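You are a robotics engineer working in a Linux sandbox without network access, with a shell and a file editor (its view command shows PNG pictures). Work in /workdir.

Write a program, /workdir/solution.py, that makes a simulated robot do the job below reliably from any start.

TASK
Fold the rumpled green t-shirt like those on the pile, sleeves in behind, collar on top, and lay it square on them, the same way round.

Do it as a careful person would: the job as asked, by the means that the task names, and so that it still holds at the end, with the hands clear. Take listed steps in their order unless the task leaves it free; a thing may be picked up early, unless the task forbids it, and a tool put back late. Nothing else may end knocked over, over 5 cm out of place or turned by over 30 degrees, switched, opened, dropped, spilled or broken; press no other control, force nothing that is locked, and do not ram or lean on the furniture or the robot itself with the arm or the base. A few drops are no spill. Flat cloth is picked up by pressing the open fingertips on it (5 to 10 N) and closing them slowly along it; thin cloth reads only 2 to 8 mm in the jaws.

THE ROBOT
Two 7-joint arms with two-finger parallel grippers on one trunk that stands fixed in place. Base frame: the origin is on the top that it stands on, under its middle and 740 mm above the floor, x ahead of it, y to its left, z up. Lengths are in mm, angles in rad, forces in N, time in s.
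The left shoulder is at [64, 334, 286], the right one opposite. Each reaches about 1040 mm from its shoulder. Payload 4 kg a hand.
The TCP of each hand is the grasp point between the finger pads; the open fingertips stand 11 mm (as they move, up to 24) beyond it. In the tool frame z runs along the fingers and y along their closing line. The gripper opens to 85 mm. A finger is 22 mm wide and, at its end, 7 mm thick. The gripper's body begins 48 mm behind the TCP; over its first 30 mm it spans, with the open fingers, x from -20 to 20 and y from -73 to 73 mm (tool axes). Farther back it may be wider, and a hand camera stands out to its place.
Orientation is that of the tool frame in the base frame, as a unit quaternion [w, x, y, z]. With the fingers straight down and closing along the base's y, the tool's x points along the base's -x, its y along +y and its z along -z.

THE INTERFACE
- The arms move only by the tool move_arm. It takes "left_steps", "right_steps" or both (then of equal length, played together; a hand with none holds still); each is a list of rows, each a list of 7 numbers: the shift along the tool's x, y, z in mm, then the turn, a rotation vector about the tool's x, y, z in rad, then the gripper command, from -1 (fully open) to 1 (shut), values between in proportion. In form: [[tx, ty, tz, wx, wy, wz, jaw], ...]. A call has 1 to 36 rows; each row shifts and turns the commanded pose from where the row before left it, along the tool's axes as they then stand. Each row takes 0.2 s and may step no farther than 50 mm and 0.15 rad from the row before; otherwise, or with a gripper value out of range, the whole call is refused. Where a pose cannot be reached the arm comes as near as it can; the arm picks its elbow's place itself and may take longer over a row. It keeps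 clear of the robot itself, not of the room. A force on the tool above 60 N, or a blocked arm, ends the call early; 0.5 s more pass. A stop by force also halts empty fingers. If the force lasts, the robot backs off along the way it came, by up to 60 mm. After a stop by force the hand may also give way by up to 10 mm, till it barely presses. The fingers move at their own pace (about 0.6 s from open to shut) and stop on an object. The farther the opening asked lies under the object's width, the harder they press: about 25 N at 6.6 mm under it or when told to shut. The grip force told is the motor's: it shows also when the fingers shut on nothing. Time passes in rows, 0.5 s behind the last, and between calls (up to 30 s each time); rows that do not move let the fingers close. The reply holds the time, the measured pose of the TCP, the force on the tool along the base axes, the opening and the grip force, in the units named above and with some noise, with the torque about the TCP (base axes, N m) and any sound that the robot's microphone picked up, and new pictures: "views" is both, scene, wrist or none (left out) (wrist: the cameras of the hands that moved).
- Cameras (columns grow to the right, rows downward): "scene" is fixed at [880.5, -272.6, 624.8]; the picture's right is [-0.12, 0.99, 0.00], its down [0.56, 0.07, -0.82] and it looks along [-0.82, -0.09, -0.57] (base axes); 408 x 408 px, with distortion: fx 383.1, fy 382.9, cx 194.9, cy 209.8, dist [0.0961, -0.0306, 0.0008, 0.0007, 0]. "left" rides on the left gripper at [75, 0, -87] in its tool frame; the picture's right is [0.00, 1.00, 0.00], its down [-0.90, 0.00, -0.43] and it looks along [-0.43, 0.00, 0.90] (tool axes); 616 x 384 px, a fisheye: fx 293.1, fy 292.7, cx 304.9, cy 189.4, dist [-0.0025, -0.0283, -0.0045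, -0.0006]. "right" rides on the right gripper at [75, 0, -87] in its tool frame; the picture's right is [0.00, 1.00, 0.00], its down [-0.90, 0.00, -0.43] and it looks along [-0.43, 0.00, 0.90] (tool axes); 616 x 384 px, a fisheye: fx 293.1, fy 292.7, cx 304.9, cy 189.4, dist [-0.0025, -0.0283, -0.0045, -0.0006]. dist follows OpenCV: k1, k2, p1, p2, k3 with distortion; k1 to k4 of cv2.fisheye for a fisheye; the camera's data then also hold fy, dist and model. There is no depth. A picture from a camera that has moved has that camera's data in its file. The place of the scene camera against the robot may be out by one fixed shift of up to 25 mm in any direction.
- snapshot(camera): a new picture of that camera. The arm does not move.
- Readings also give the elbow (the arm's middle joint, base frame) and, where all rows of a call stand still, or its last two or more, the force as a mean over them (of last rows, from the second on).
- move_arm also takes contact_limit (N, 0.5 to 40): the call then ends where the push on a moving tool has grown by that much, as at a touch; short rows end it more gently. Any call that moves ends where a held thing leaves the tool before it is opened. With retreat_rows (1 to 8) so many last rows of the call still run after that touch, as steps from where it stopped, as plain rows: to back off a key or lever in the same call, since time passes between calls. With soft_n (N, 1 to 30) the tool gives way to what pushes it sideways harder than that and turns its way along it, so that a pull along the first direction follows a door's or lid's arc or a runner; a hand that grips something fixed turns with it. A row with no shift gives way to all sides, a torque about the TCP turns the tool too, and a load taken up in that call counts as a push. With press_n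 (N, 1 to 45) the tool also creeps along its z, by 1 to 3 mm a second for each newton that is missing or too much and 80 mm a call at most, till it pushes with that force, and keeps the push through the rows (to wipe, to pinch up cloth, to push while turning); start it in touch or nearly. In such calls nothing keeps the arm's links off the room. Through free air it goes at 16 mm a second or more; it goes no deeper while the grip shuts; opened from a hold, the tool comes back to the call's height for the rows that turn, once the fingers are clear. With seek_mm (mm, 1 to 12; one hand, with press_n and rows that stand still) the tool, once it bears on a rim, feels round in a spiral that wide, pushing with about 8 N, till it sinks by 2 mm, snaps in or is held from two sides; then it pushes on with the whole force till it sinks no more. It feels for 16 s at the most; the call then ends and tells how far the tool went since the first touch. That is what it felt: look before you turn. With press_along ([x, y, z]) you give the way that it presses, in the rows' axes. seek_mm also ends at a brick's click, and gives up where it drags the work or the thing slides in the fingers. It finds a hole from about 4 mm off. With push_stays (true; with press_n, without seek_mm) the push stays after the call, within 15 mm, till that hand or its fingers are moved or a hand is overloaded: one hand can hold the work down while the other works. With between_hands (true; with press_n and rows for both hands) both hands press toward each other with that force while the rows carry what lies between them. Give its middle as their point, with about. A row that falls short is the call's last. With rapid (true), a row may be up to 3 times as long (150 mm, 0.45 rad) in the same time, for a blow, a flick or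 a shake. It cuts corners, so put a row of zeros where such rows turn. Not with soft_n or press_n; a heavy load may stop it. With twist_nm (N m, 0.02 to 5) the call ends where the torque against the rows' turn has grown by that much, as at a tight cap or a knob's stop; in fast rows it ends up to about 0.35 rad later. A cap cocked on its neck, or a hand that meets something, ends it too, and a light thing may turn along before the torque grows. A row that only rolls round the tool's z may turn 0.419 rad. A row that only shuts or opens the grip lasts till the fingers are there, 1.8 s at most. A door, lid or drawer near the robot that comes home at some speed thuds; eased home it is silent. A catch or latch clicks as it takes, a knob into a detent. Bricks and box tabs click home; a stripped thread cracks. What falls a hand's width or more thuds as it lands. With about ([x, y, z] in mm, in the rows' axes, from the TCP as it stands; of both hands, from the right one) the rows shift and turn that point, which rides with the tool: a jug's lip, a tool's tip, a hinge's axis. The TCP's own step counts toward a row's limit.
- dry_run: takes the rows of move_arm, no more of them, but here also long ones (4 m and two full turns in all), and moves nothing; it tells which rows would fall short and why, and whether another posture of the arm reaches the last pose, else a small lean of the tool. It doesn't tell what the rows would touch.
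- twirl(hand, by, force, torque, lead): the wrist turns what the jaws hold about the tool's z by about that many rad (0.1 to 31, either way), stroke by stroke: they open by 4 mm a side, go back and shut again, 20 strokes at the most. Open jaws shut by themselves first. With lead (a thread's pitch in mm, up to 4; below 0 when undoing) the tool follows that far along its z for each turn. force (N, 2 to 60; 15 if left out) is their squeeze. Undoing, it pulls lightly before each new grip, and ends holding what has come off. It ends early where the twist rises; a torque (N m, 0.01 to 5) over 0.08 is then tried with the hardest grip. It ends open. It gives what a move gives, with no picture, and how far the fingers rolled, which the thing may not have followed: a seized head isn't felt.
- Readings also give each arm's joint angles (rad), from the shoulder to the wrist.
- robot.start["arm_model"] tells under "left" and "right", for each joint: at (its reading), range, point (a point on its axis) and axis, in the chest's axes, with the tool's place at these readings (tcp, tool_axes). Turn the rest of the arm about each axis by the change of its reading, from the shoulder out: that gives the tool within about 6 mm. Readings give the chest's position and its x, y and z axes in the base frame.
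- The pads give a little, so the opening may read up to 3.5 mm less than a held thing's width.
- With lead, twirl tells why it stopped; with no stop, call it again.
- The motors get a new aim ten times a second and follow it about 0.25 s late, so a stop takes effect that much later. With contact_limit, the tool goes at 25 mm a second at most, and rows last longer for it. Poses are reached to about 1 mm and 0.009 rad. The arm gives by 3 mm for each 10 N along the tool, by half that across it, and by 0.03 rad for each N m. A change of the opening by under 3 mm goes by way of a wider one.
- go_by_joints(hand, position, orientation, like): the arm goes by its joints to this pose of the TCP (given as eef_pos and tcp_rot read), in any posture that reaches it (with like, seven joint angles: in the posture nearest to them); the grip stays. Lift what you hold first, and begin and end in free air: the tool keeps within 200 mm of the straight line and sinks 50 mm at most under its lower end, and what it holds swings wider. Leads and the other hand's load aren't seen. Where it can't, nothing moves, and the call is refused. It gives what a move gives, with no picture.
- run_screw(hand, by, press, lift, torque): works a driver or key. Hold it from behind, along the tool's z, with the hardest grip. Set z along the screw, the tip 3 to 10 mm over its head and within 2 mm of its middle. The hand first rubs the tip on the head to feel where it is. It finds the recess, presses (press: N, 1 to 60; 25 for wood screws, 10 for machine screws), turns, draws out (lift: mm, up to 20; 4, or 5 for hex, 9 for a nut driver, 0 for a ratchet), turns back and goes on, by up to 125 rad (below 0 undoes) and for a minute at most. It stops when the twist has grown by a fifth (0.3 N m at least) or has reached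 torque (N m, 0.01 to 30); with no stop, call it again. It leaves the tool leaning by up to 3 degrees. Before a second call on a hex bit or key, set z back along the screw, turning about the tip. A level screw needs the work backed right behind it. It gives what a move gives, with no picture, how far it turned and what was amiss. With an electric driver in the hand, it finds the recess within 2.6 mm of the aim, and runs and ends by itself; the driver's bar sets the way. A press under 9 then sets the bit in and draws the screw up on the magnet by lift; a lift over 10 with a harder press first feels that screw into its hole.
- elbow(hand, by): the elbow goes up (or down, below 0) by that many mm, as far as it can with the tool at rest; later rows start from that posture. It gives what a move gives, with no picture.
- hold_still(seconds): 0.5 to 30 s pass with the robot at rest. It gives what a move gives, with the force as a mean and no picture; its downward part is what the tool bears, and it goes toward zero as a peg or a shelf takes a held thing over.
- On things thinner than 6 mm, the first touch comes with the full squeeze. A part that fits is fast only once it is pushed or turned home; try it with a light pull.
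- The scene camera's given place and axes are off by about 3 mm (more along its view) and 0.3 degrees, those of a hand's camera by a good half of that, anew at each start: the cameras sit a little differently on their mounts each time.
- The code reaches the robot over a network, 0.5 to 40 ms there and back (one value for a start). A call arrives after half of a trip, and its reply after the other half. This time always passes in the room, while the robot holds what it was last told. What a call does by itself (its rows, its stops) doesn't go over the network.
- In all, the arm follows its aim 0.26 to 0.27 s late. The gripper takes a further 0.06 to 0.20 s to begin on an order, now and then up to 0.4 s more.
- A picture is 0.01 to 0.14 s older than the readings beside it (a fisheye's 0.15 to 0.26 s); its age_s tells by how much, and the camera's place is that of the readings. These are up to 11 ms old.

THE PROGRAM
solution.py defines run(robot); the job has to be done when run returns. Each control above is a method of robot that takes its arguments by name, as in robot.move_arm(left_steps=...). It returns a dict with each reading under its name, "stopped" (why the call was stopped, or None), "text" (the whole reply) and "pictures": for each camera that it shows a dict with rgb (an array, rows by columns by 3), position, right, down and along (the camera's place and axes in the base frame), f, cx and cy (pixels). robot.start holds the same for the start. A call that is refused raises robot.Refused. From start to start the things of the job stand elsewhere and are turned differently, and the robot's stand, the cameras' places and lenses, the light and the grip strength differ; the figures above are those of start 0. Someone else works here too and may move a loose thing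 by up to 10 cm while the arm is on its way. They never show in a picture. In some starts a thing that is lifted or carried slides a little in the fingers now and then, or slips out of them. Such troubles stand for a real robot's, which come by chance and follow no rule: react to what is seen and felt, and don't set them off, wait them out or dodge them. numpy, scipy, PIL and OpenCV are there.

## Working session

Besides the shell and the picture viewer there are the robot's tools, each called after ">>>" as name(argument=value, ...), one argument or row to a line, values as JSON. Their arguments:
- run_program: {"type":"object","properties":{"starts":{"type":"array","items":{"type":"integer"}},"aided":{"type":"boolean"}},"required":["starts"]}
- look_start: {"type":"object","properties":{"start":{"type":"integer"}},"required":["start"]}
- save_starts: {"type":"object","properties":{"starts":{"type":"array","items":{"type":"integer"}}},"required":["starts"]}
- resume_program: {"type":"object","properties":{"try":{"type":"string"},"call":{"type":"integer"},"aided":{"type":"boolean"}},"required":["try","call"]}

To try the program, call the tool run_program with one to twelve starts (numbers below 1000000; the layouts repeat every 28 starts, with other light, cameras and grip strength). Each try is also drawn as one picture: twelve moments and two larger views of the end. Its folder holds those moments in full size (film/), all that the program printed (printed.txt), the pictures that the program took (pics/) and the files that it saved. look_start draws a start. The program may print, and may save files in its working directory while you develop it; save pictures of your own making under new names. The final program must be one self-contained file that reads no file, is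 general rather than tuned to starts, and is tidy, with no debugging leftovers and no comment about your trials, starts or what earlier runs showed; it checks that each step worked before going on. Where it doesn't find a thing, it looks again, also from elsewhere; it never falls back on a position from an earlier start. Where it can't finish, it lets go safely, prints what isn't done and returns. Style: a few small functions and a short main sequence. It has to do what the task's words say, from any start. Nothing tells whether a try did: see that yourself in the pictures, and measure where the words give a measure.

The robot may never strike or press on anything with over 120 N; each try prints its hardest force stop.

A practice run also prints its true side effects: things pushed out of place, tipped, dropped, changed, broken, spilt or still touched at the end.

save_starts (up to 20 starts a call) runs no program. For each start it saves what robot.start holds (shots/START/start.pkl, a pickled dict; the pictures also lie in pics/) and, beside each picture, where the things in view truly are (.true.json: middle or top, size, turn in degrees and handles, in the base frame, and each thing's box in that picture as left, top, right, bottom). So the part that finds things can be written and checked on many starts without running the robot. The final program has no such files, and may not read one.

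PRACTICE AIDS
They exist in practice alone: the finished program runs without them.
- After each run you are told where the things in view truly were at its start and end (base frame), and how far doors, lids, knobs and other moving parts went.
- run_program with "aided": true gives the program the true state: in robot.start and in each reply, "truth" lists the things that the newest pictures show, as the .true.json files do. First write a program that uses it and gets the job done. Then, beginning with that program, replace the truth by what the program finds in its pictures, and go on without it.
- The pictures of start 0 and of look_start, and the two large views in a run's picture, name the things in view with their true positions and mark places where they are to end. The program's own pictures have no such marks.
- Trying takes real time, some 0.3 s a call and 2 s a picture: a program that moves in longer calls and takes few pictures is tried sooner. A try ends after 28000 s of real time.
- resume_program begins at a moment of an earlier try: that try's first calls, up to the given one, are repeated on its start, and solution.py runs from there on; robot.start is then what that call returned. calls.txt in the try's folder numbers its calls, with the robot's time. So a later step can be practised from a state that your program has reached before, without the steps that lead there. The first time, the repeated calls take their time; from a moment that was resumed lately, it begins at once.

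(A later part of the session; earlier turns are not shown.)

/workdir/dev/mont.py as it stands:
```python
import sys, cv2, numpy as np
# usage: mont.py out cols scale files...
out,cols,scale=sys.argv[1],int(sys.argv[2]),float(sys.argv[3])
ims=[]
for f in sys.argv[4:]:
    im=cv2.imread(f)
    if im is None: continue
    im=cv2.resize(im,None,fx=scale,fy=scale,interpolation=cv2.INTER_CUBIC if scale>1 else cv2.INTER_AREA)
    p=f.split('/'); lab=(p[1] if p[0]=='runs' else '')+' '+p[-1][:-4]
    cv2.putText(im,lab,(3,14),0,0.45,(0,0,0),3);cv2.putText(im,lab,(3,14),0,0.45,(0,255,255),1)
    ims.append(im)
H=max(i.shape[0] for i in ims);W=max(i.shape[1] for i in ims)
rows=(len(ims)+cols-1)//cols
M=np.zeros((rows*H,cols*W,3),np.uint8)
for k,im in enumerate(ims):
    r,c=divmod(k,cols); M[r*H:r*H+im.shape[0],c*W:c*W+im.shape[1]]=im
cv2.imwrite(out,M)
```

View /tmp/a.png

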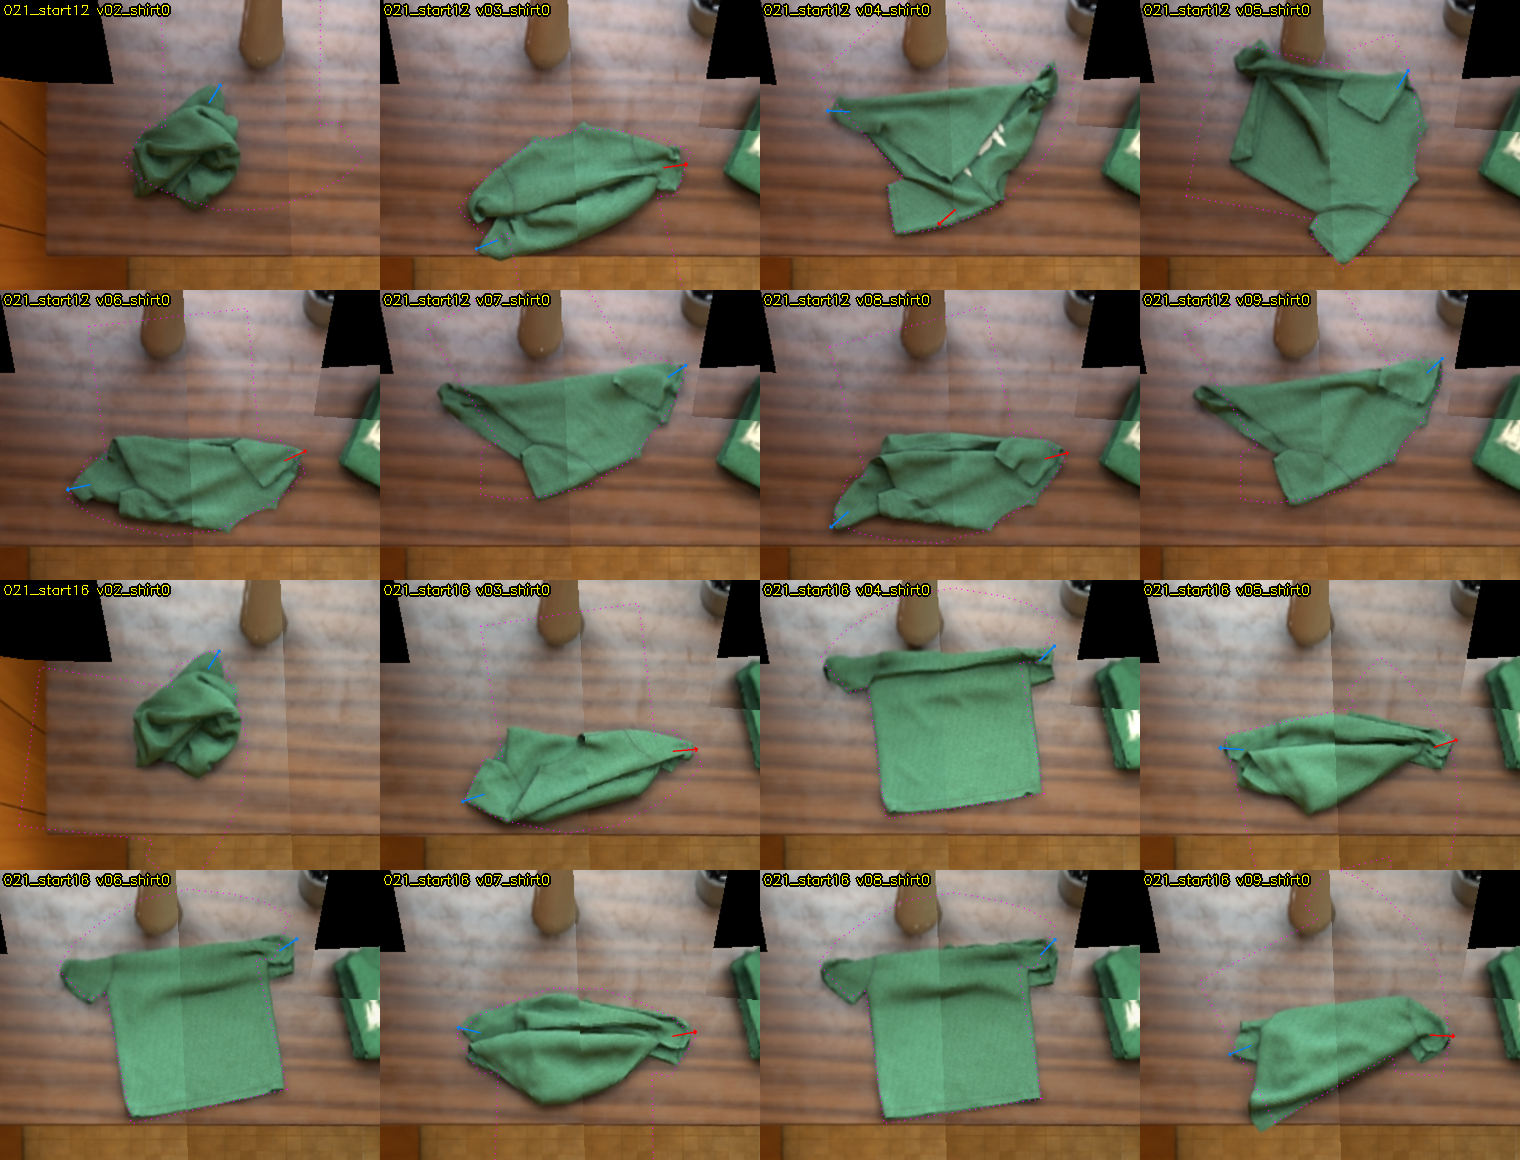

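View /tmp/b.png

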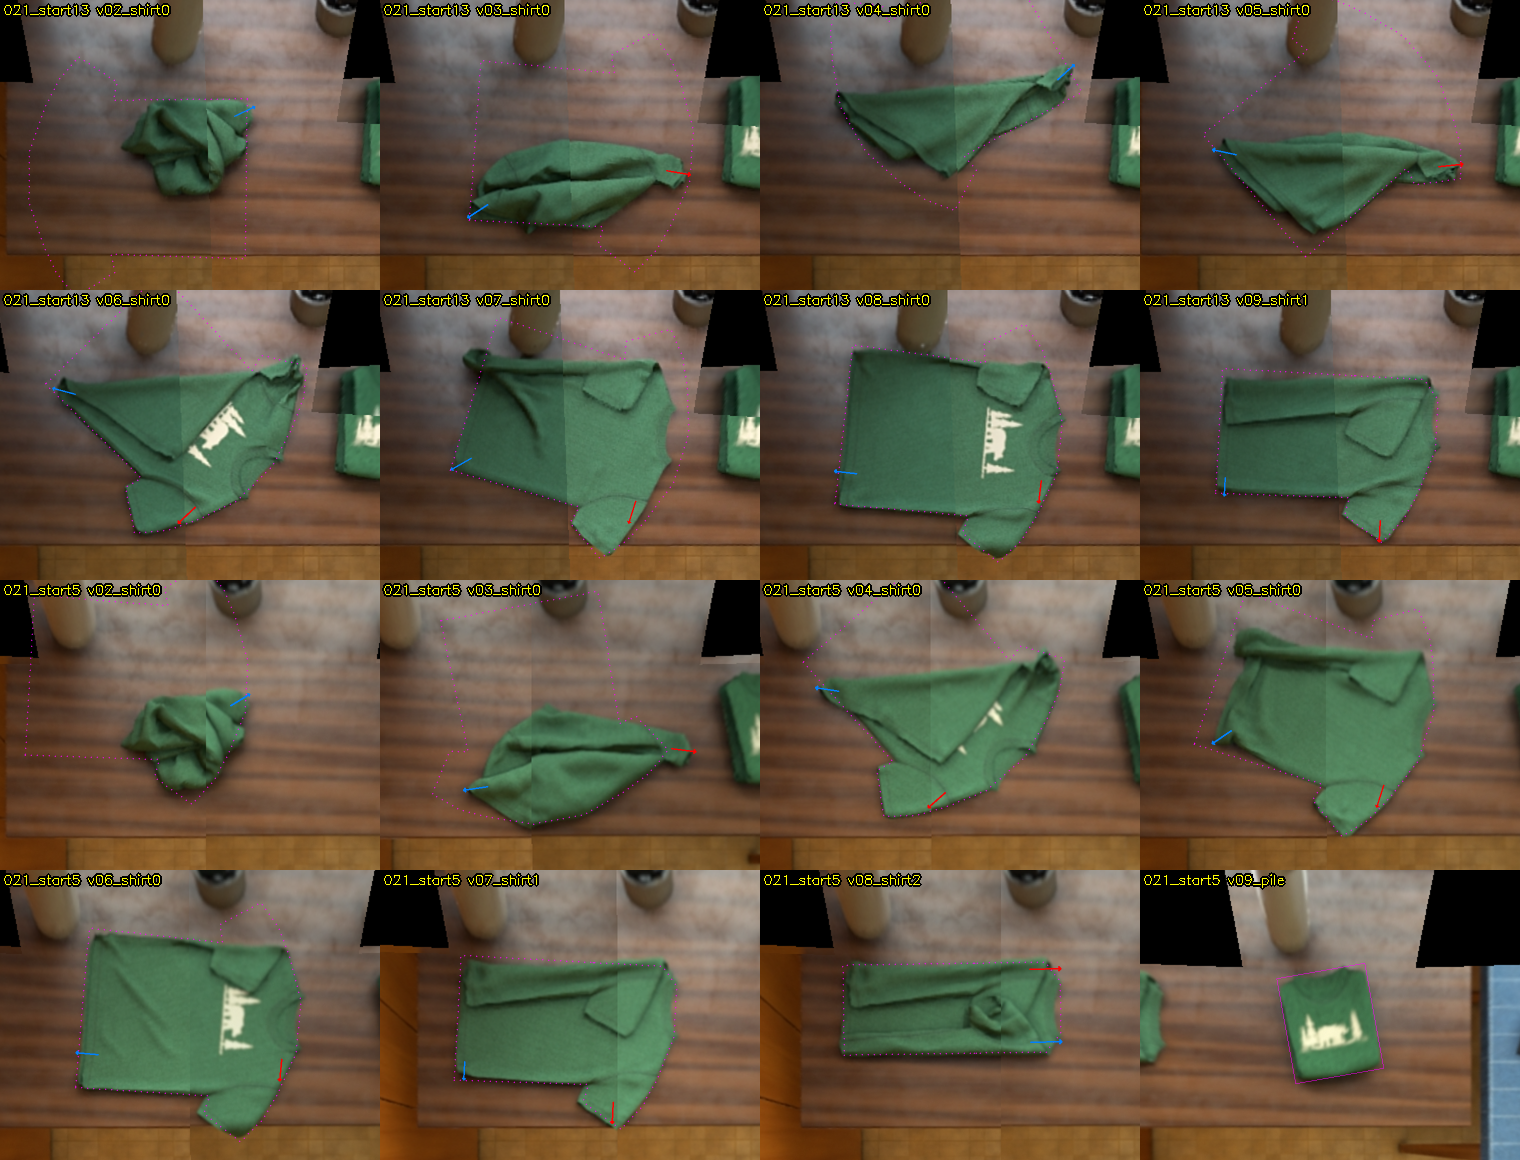

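```bash
cd /workdir && (python3 dev/geomtest.py pile $(seq 0 13) > /tmp/g1.txt & python3 dev/geomtest.py pile $(seq 14 27) > /tmp/g2.txt; wait; cat /tmp/g1.txt /tmp/g2.txt | grep -v survey | cut -c1-210); cat shots/4/pics/000_scene.true.json | head -80
```

```text
0 (257, 152, 11) 487 -670 -262.0
  pile            n147 arm  125 hand-fore  cam    8 wall  208 wr pole  119 own  164 ex  -33 q6 1.89 L q3 0.8 q7 -1.6..1.8  R q3 0.2 q7 -2.5..0.2
1 (310, 429, 10) 487 -420 -60.0
  pile            n162 arm  149 hand-hand  cam    4 wall   64 el pole  146 own  210 ex  -57 q6 2.04 L q3 2.1 q7 -1.4..2.3  R q3 0.2 q7 -2.6..-0.3
2 (327, 453, 11) 487 -470 -60.0
  pile            n165 arm  134 hand-hand  cam    5 wall  114 el pole  138 own  237 ex  -42 q6 2.04 L q3 2.1 q7 -1.6..2.4  R q3 0.2 q7 -2.6..-0.3
3 (307, 368, -25) 487 -470 -64.0
  pile            n162 arm  129 base-hand  cam    4 wall  113 el pole  101 own  214 ex    4 q6 2.01 L q3 2.1 q7 -1.6..2.7  R q3 0.3 q7 -2.8..-0.3
4 (135, 515, 21) 387 -420 -60.0
   TROUBLE pile right out of reach row 28 20 0.07 [103.18 579.2  438.36] [152.06 430.86 427.3 ] {'left': array([ 0.52, -0.62,  0.99,  1.43,  0.42,  2.04,  2.54]), 'right': array([ 1.45,  0.93,  1.04,  0.03, -1.
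  pile            n109 arm   99 fore-fore  cam   -5 wall   64 el pole  106 own  254 ex -146 q6 2.04 L q3 1.0 q7 -1.8..2.6  R q3 1.0 q7 -2.6..-0.3
5 (286, 414, 10) 487 -470 -60.0
  pile            n161 arm  133 hand-hand  cam    5 wall  114 el pole  126 own  182 ex  -80 q6 2.04 L q3 2.3 q7 -1.6..2.3  R q3 0.2 q7 -2.6..-0.3
6 (222, 158, 10) 487 -770 -254.0
  pile            n147 arm  128 hand-fore  cam    8 wall  316 wr pole  119 own  145 ex  -34 q6 1.89 L q3 1.0 q7 -1.6..1.9  R q3 0.2 q7 -2.6..0.2
7 (315, 450, -8) 487 -470 -60.0
  pile            n165 arm  133 hand-hand  cam    5 wall  114 el pole  133 own  244 ex  -22 q6 2.04 L q3 2.0 q7 -1.6..2.7  R q3 0.3 q7 -2.8..-0.3
8 (226, 149, 5) 487 -770 -254.0
  pile            n148 arm  128 hand-fore  cam    8 wall  316 wr pole  119 own  149 ex  -33 q6 1.89 L q3 0.9 q7 -1.6..2.0  R q3 0.2 q7 -2.7..0.2
9 (288, 501, 19) 487 -470 -60.0
  pile            n167 arm  135 hand-hand  cam    5 wall  114 el pole  138 own  231 ex  -83 q6 2.04 L q3 2.1 q7 -1.6..2.6  R q3 0.2 q7 -2.5..-0.3
10 (292, 341, -24) 487 -570 -90.0
  pile            n164 arm  123 base-hand  cam    4 wall  204 el pole   90 own  189 ex   -8 q6 2.03 L q3 2.2 q7 -1.6..2.6  R q3 0.3 q7 -2.8..-0.2
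11 (334, 398, 6) 487 -470 -60.0
  pile            n162 arm  133 hand-hand  cam    5 wall  114 el pole  138 own  221 ex  -28 q6 2.04 L q3 2.1 q7 -1.6..2.3  R q3 0.2 q7 -2.6..-0.3
12 (283, 143, -27) 487 -770 -290.0
  pile            n151 arm  116 hand-fore  cam    8 wall  280 wr pole  115 own  200 ex   -5 q6 1.90 L q3 0.3 q7 -1.6..2.3  R q3 0.2 q7 -2.8..0.3
13 (260, 132, -4) 487 -670 -270.0
  pile            n147 arm  123 hand-fore  cam    8 wall  200 wr pole  118 own  173 ex  -28 q6 1.89 L q3 0.6 q7 -1.6..1.9  R q3 0.2 q7 -2.8..0.2
14 (280, 446, 28) 487 -470 -60.0
  pile            n155 arm  133 hand-hand  cam    5 wall  114 el pole  138 own  184 ex -140 q6 2.04 L q3 1.6 q7 -1.6..0.9  R q3 0.2 q7 -2.3..-0.3
15 (295, 402, 4) 487 -420 -60.0
  pile            n160 arm  149 hand-hand  cam    4 wall   64 el pole  122 own  189 ex  -62 q6 2.04 L q3 2.2 q7 -1.4..2.3  R q3 0.2 q7 -2.7..-0.3
16 (255, 128, 14) 487 -770 -290.0
  pile            n147 arm  116 hand-fore  cam    9 wall  280 wr pole  115 own  178 ex  -26 q6 1.89 L q3 0.7 q7 -1.6..1.6  R q3 0.2 q7 -2.4..0.3
17 (340, 76, -6) 487 -770 -328.0
  pile            n147 arm  102 hand-fore  cam    8 wall  242 wr pole  112 own  252 ex   27 q6 1.89 L q3 0.1 q7 -1.6..1.5  R q3 0.3 q7 -2.6..0.4
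18 (279, 445, -1) 487 -470 -60.0
  pile            n165 arm  133 hand-hand  cam    5 wall  114 el pole  119 own  206 ex  -64 q6 2.04 L q3 2.1 q7 -1.6..2.6  R q3 0.2 q7 -2.8..-0.3
19 (292, 473, 11) 487 -470 -60.0
  pile            n167 arm  134 hand-hand  cam    5 wall  114 el pole  138 own  221 ex  -70 q6 2.04 L q3 2.1 q7 -1.6..2.6  R q3 0.2 q7 -2.6..-0.3
20 (237, 117, -24) 487 -770 -314.0
  pile            n151 arm  107 hand-fore  cam    8 wall  256 wr pole  110 own  172 ex  -24 q6 1.88 L q3 0.3 q7 -1.6..2.2  R q3 0.2 q7 -2.9..0.3
21 (238, 542, -15) 487 -420 -60.0
   TROUBLE pile right out of reach row 24 11 0.04 [267.74 607.94 439.2 ] [228.96 461.52 433.4 ] {'left': array([ 1.27, -0.6 ,  1.33,  1.21,  0.55,  2.04,  2.75]), 'right': array([ 1.38,  0.95,  0.51,  0.03, -0.
  pile            n105 arm  152 hand-hand  cam    4 wall   64 el pole  127 own  263 ex   -1 q6 2.04 L q3 1.3 q7 -1.4..2.8  R q3 0.5 q7 -2.8..-0.3
22 (305, 362, -21) 487 -470 -66.0
  pile            n163 arm  133 hand-hand  cam    4 wall  112 el pole  100 own  205 ex   -3 q6 2.03 L q3 2.1 q7 -1.6..2.6  R q3 0.3 q7 -2.8..-0.3
23 (292, 416, -10) 487 -470 -60.0
  pile            n163 arm  131 base-hand  cam    5 wall  114 el pole  113 own  208 ex  -36 q6 2.04 L q3 2.1 q7 -1.6..2.6  R q3 0.3 q7 -2.8..-0.3
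24 (231, 522, 28) 437 -420 -60.0
  pile            n166 arm  111 fore-fore  cam   -1 wall   64 el pole  106 own  206 ex -137 q6 2.04 L q3 2.1 q7 -1.7..2.6  R q3 0.2 q7 -2.4..-0.3
25 (236, 87, -22) 487 -770 -342.0
  pile            n152 arm   97 hand-fore  cam   10 wall  228 wr pole  111 own  185 ex  -17 q6 1.90 L q3 0.2 q7 -1.6..1.9  R q3 0.2 q7 -3.0..0.4
26 (168, 536, -18) 437 -420 -60.0
   TROUBLE pile right out of reach row 29 24 0.08 [174.88 608.85 437.98] [129.49 454.59 425.14] {'left': array([ 0.9 , -0.55,  1.25,  1.31,  0.47,  2.04,  2.74]), 'right': array([ 1.53,  0.94,  1.18,  0.03, -1.
  pile            n110 arm  111 fore-fore  cam   -1 wall   64 el pole   81 own  255 ex  -68 q6 2.04 L q3 1.3 q7 -1.7..2.7  R q3 1.2 q7 -2.8..-0.3
27 (288, 416, 32) 487 -470 -60.0
  pile            n152 arm  133 hand-hand  cam    4 wall  114 el pole  138 own  162 ex  -88 q6 2.01 L q3 1.6 q7 -1.6..0.8  R q3 0.1 q7 -2.2..-0.3
{"time_s": 0.0, "things": [{"name": "green t-shirt", "centre": [245.0, -87.0, 26.0], "corners": [[362.0, -97.0, 5.0], [289.0, 4.0, 31.0], [129.0, -20.0, 7.0], [237.0, -201.0, 8.0]], "top_z": 73.0, "box": [147, 270, 284, 410]}]}
```

```bash
cd /workdir && tail -16 runs/021_start5/moves.txt | cut -c1-330; ls runs/021_start5 runs/021_start5/film; python3 dev/mont.py /tmp/a.png 4 0.95 shots/{4,24,26,21,9,14,3,17}/pics/000_scene.png
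```

```text
77 go_by 0 rt3 t237.1  l [442 417 424] w85.0 F[-0.1 -0.4  0.6] q[-0.2  0.3  0.   1.2  0.   1.8  0.2] e[171 358 693]
78 go_by 0 rt2 t239.2  r [442   0 424] w85.2 F[-0.4  0.  -0.3] q[ 0.7  0.5 -0.   0.8 -0.1  1.9 -0.7] e[ 234 -204  648]
79 move_ 2 rt3 t240.1  l [443 416 424] w85.0 F[0.1 0.5 0. ] q[-0.2  0.3  0.   1.2  0.   1.8  0.2] e[171 358 693] r [442  -1 424] w85.2 F[-0.1 -0.2 -0.1] q[ 0.7  0.5 -0.   0.8 -0.1  1.9 -0.7] e[ 232 -208  651]
80 go_by 0 rt5 t246.0  l [175  31 134] w85.0 F[-0.6 -0.1  0.3] q[ 1.3  0.2 -0.   2.3  0.2  0.4 -1.5] e[ 94 244 694]
81 go_by 0 rt3 t249.0  r [327  33 134] w85.2 F[0.5 0.1 0.3] q[ 0.9  0.6 -0.   1.5 -0.   1.1 -0.9] e[ 218 -129  619]
82 move_ 3 rt6 t250.1  l [174  33  34] w62.0 F[ 0.8  0.4 -0.1] q[ 1.4  0.5  0.2  2.4  0.3  0.  -1.6] e[ 97 117 648] r [326  33  34] w62.4 F[-0.5 -0.2 -0.4] q[ 0.9  0.8 -0.   1.6 -0.   0.9 -0.9] e[249 -91 575]
83 move_ 13 rt37 t253.3  l [176   0  27] w7.4 F[-0.1  2.9  5.8] q[ 1.4  0.6  0.1  2.4  0.3  0.  -1.6] e[103 102 639] r [325   3  28] w4.3 F[-0.7  2.2  6.8] q[ 0.9  0.8 -0.   1.7 -0.   0.8 -0.9] e[ 254 -101  583]
84 move_ 13 rt43 t256.7  l [278  41 457] w6.0 F[ 1.   0.5 -0.3] q[ 1.   0.1 -0.   1.3  0.1  1.7 -1. ] e[ 82 308 707] r [424  40 456] w4.0 F[-0.3  0.4 -0.5] q[ 0.7  0.5 -0.   0.7 -0.1  1.9 -0.7] e[ 220 -196  651]
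85 move_ 28 rt74 t263.0  l [181 476 464] w4.0 F[ 0.  -1.  -0.8] q[ 0.9 -0.7  0.7  1.6  0.3  2.1  2.3] e[-97 544 614] r [207 325 460] w4.0 F[-0.4  0.4 -0.4] q[ 1.4  0.7  0.2  0.5 -0.2  1.6 -2.7] e[121 -78 618]
86 move_ 17 rt49 t267.3  l [383 512 254] w4.0 F[ 0.  -0.1  0. ] q[ 1.8 -0.6  2.   1.6  0.4  1.5  1.5] e[132 551 638] r [403 358 254] w4.0 F[-1.   0.5  0.4] q[ 1.   1.   0.1  0.4 -0.4  1.4 -2.3] e[258 -30 502]
87 move_ 10 rt38 t270.1  l [220 482  90] w4.0 F[ 1.  -0.8  1.5] q[ 1.6 -0.6  2.1  2.3  0.6  0.8  1.4] e[ 75 566 635] r [246 340  90] w3.8 F[0.7 0.3 0. ] q[ 1.2  1.1  0.1  0.7 -0.3  1.4 -2.5] e[194  27 464]
88 move_ 2 rt24 t271.3  l [220 482  91] w26.1 F[ 0.4 -0.6  0.4] q[ 1.6 -0.6  2.1  2.3  0.6  0.8  1.4] e[ 75 566 635] r [246 340  90] w25.5 F[-0.4 -0.1  0.4] q[ 1.2  1.1  0.1  0.7 -0.3  1.4 -2.5] e[194  27 464]
89 move_ 4 rt23 t272.7  l [161 471 181] w26.1 F[-0.9 -0.4 -0.3] q[ 0.9 -0.3  1.6  2.3  0.3  1.1  1.9] e[ -1 427 689] r [186 328 182] w25.5 F[ 0.   0.2 -0.4] q[ 1.3  1.   0.1  0.7 -0.3  1.4 -2.6] e[155   2 525]
90 go_by 0 rt7 t278.9  r [442  -1 424] w25.5 F[ 0.8  0.5 -0.6] q[ 0.6  0.5 -0.   0.8 -0.1  1.9 -0.7] e[ 233 -211  650]
91 go_by 0 rt5 t284.5  l [443 417 424] w26.1 F[ 0.3 -0.4  0.4] q[-0.2  0.3  0.   1.2  0.   1.8  0.2] e[174 359 690]
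92 move_ 2 rt4 t286.4  l [444 416 424] w85.1 F[-1.1  0.6 -0.1] q[-0.2  0.3  0.   1.2  0.   1.8  0.2] e[176 357 688] r [442  -1 424] w85.4 F[0.  0.3 0.9] q[ 0.6  0.5 -0.   0.8 -0.1  1.9 -0.7] e[ 233 -210  650]
runs/021_start5:
calls.txt
film
film.png
moves.txt
pics
printed.txt
solution.py
v01_pile.png
v02_shirt0.png
v03_shirt0.png
v04_shirt0.png
v05_shirt0.png
v06_shirt0.png
v07_shirt1.png
v08_shirt2.png
v09_pile.png
v10_pile.png

runs/021_start5/film:
00_0s.png
01_25s.png
02_42s.png
03_67s.png
04_93s.png
05_115s.png
06_147s.png
07_181s.png
08_219s.png
09_253s.png
10_267s.png
11_286s.png
```

View /tmp/a.png

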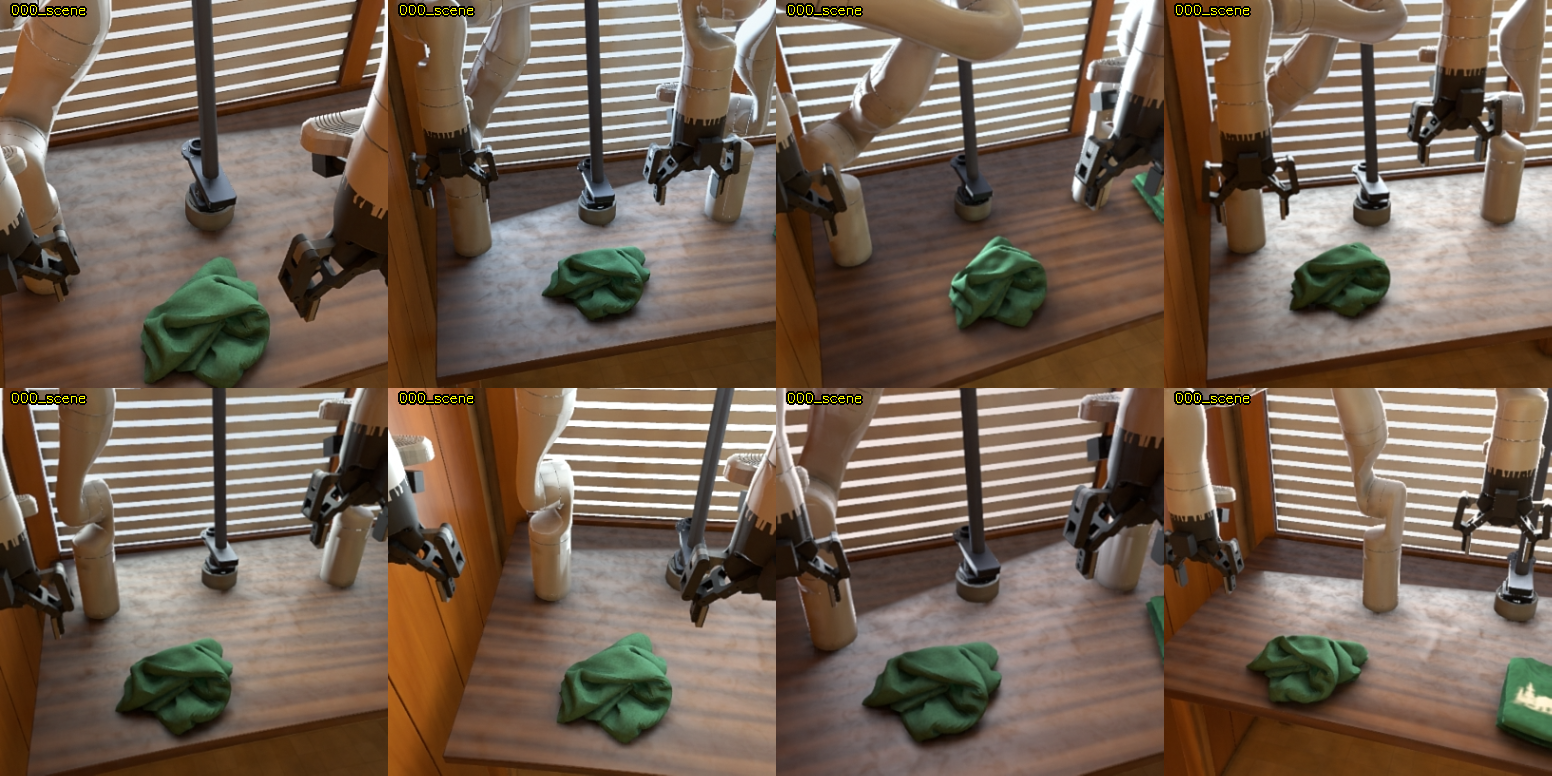

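```bash
cd /workdir && cat shots/17/pics/000_scene.true.json; echo; cat shots/26/pics/000_scene.true.json; echo; ls runs/023_start13 runs/023_start13/pics; cat runs/023_start13/moves.txt | cut -c1-300; python3 dev/mont.py /tmp/a.png 3 0.7 runs/023_start13/v0*pile.png
```

```text
{"time_s": 0.0, "things": [{"name": "green t-shirt", "centre": [363.0, -413.0, 26.0], "corners": [[469.0, -461.0, 5.0], [434.0, -342.0, 31.0], [275.0, -311.0, 7.0], [316.0, -518.0, 8.0]], "top_z": 73.0, "box": [86, 260, 216, 332]}, {"name": "folded green t-shirt", "centre": [335.0, 75.0, 31.0], "size": [189.0, 229.0, 21.0], "yaw": 84.0, "tilt": 0, "foot_top_z": [21.0, 42.0], "box": [355, 284, 412, 373]}, {"name": "folded green t-shirt", "centre": [325.0, 78.0, 10.0], "size": [189.0, 229.0, 21.0], "yaw": 81.0, "tilt": 0, "foot_top_z": [-2.0, 22.0], "box": [348, 289, 412, 380]}]}
{"time_s": 0.0, "things": [{"name": "green t-shirt", "centre": [267.0, -41.0, 26.0], "corners": [[384.0, -41.0, 5.0], [303.0, 53.0, 31.0], [145.0, 16.0, 7.0], [268.0, -155.0, 8.0]], "top_z": 73.0, "box": [182, 248, 286, 347]}]}
runs/023_start13:
calls.txt
film
film.png
moves.txt
pics
printed.txt
solution.py
v01_pile.png
v02_shirt2.png
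v03_pile.png
v04_pile.png
v05_pile.png

runs/023_start13/pics:
133_left.json
133_left.png
133_right.json
133_right.png
136_left.json
136_left.png
136_right.json
136_right.png
139_left.json
139_left.png
139_right.json
139_right.png
143_left.json
143_left.png
143_right.json
143_right.png
143_scene.json
143_scene.png
144_left.json
144_left.png
144_right.json
144_right.png
144_scene.json
144_scene.png
145_left.json
145_left.png
145_right.json
145_right.png
145_scene.json
145_scene.png
146_left.json
146_left.png
146_right.json
146_right.png
146_scene.json
146_scene.png
147_left.json
147_left.png
147_right.json
147_right.png
147_scene.json
147_scene.png
148_left.json
148_left.png
148_right.json
148_right.png
148_scene.json
148_scene.png
149_left.json
149_left.png
149_right.json
149_right.png
149_scene.json
149_scene.png
150_left.json
150_left.png
150_right.json
150_right.png
150_scene.json
150_scene.png
153_left.json
153_left.png
153_right.json
153_right.png
157_left.json
157_left.png
157_right.json
157_right.png
157_scene.json
157_scene.png
163_left.json
163_left.png
163_right.json
163_right.png
1 go_by 0 rt1 t303.4  l [ 440 -121  424] w85.2 F[ 0.   0.  -0.5] q[ 0.8  0.7  0.   0.5 -0.1  1.9 -0.8] e[247 135 613]
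2 go_by 0 rt1 t304.2  r [ 443 -424  424] w85.2 F[-0.9  0.  -0.2] q[-0.2  0.3 -0.   1.2  0.   1.8  0.2] e[ 172 -364  689]
3 move_ 2 rt4 t305.1  l [ 440 -121  424] w85.2 F[ 0.1 -0.1 -0.4] q[ 0.8  0.7  0.   0.5 -0.1  1.9 -0.8] e[247 135 613] r [ 443 -424  424] w85.2 F[-0.1  0.   0.2] q[-0.2  0.3 -0.   1.2  0.   1.8  0.2] e[ 172 -364  689]
4 go_by 0 rt3 t307.8  l [443 132 424] w85.2 F[ 0.7 -0.4 -1. ] q[ 0.4  0.4  0.   1.  -0.1  1.9 -0.4] e[205 268 678]
5 go_by 0 rt3 t310.3  r [ 443 -167  423] w85.2 F[-0.2 -0.8 -0.6] q[ 0.3  0.3 -0.   1.1 -0.   1.8 -0.4] e[ 191 -290  682]
6 move_ 2 rt4 t311.2  l [443 132 424] w85.2 F[-0.3 -0.1 -0.4] q[ 0.4  0.4  0.   1.  -0.1  1.9 -0.4] e[202 266 680] r [ 443 -168  424] w85.2 F[-0.3 -0.4 -0.4] q[ 0.3  0.3 -0.   1.1 -0.   1.8 -0.4] e[ 190 -286  685]
7 go_by 0 rt4 t315.9  l [152 -91 134] w85.2 F[-1.   0.1  0.5] q[ 1.4  0.4 -0.   2.   0.2  0.6 -1.6] e[ 93 160 669]
8 go_by 0 rt3 t319.1  r [304 -80 134] w85.2 F[ 0.3 -0.2  0.1] q[ 0.8  0.5 -0.   1.9  0.   1.  -0.8] e[ 196 -198  663]
9 move_ 3 rt9 t320.3  l [156 -92  34] w64.2 F[0.  0.  0.6] q[ 1.4  0.6  0.   2.1  0.2  0.3 -1.7] e[ 99  81 622] r [303 -81  34] w64.2 F[ 0.  -0.5  0.5] q[ 0.8  0.7 -0.   2.   0.   0.7 -0.8] e[ 250 -142  616]
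10 move_ 13 rt66 t324.0  l [ 159 -125   28] w3.7 F[0.6 0.4 6.5] q[ 1.4  0.7  0.   2.   0.2  0.3 -1.6] e[102  66 608] r [ 303 -113   28] w6.4 F[0.2 1.8 5. ] q[ 0.7  0.7 -0.   2.1  0.1  0.6 -0.7] e[ 253 -162  622]
11 move_ 12 rt66 t327.8  l [256 -82 446] w3.7 F[0.  0.  0.3] q[ 1.2  0.3  0.   1.   0.1  1.8 -1.2] e[112 206 684] r [401 -75 446] w6.4 F[ 0.1  0.7 -0.1] q[ 0.6  0.3 -0.   1.  -0.1  1.9 -0.6] e[ 183 -258  681]
12 move_ 20 rt82 t333.1  l [206 216 461] w3.7 F[-0.3 -1.8 -0.2] q[ 1.3 -0.4  0.4  1.6  0.1  1.8  0.7] e[ 20 487 672] r [201  65 460] w5.7 F[-0.2  1.5  0.5] q[ 1.2  0.2  0.1  1.2 -0.1  1.7 -2.8] e[  90 -263  702]
13 move_ 11 rt37 t335.9  l [404 202 254] w3.7 F[ 0.  -0.1  0.1] q[ 1.1  0.3  1.1  1.9 -0.4  1.2  1.8] e[119 228 689] r [403  58 256] w5.7 F[0.2 0.3 0.1] q[ 0.9  0.5  0.1  1.4 -0.2  1.2 -2.3] e[ 183 -187  661]
14 move_ 10 rt49 t338.7  l [230 214  91] w3.7 F[ 0.8 -2.   0.3] q[ 0.9  0.4  0.8  2.5 -0.7  0.7  2.1] e[168 194 670] r [214  61  91] w5.7 F[ 0.5  1.7 -0.3] q[ 1.2  0.5  0.1  2.  -0.2  0.5 -2.6] e[ 133 -144  655]
15 move_ 2 rt28 t340.0  l [230 214  90] w25.8 F[-0.5  0.   0.3] q[ 0.9  0.4  0.8  2.5 -0.7  0.7  2.1] e[166 192 670] r [214  61  91] w25.4 F[-0.6  0.3  0.7] q[ 1.2  0.5  0.1  2.  -0.2  0.5 -2.6] e[ 133 -144  655]
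16 move_ 3 rt29 t342.1  l [190 216 180] w25.8 F[-0.1  0.4 -0.2] q[ 1.4 -0.2  0.8  2.5 -0.1  0.8  1.1] e[ 52 397 701] r [173  64 180] w25.4 F[ 0.3 -0.1 -0.9] q[ 1.4  0.3  0.2  1.9 -0.1  0.8 -2.8] e[  90 -203  688]
17 go_by 0 rt8 t349.8  r [ 443 -168  424] w25.4 F[ 0.1 -0.2  0.6] q[ 0.4  0.3  0.   1.1 -0.   1.8 -0.4] e[ 194 -286  685]
18 go_by 0 rt5 t355.0  l [443 132 424] w25.8 F[0.2 0.  0.9] q[ 0.4  0.4  0.   1.  -0.1  1.9 -0.4] e[199 267 675]
19 move_ 2 rt4 t356.5  l [443 132 424] w84.6 F[-0.3 -0.5  0.4] q[ 0.4  0.4  0.   1.  -0.1  1.9 -0.5] e[199 267 675] r [ 443 -168  424] w85.2 F[-0.7  0.3 -0.2] q[ 0.4  0.3  0.   1.1 -0.   1.8 -0.4] e[ 193 -284  684]
20 go_by 0 rt6 t362.7  l [238 210 196] w84.6 F[0.5 0.5 0.2] q[ 0.4 -0.1 -0.1  2.4 -0.2  0.8  1.3] e[ 22 351 706]
21 go_by 0 rt7 t370.1  r [231  68 196] w85.2 F[-0.6  1.  -0.2] q[ 1.2  0.3  0.   1.8 -0.1  0.8 -2.7] e[ 117 -206  684]
22 move_ 4 rt9 t371.5  l [257 211  89] w0.1 F[1.  0.5 0.2] q[ 0.3  0.3 -0.   2.4 -0.4  0.5  1.6] e[189 296 685] r [247  70  86] w0.0 F[-0.3 -0.5  0. ] q[ 1.2  0.5  0.   2.  -0.1  0.5 -2.7] e[ 152 -138  648]
23 move_ 15 rt49 t375.1  l [219 212  74] w82.6 F[0.8 0.  2. ] q[ 0.3  0.4 -0.   2.5 -0.4  0.5  1.6] e[223 292 673] r [206  74  65] w82.0 F[-0.5 -0.5 -0.2] q[ 1.3  0.6  0.1  2.  -0.1  0.4 -2.8] e[ 131 -116  641]
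24 move_ 2 rt12 t376.8  l [217 212 163] w82.0 F[ 0.1 -0.1 -1. ] q[ 0.4 -0.  -0.   2.4 -0.2  0.8  1.4] e[ 60 338 708] r [204  75 155] w82.0 F[-0.7 -0.5  0.4] q[ 1.3  0.4  0.1  1.9 -0.1  0.7 -2.8] e[ 101 -176  675]
25 go_by 0 rt6 t384.4  r [ 443 -168  424] w82.0 F[-0.1 -0.4 -0.5] q[ 0.4  0.3  0.   1.1 -0.   1.8 -0.4] e[ 189 -285  682]
26 go_by 0 rt6 t391.2  l [443 132 423] w82.0 F[-1.   0.7  1.1] q[ 0.4  0.4  0.   1.  -0.1  1.9 -0.4] e[202 270 674]
27 move_ 2 rt5 t392.2  l [442 132 424] w85.0 F[ 0.  0. -1.] q[ 0.4  0.4  0.   1.  -0.1  1.8 -0.4] e[201 268 677] r [ 443 -168  424] w84.9 F[1.3 0.9 0.3] q[ 0.4  0.3  0.   1.1 -0.   1.8 -0.4] e[ 189 -285  682]
```

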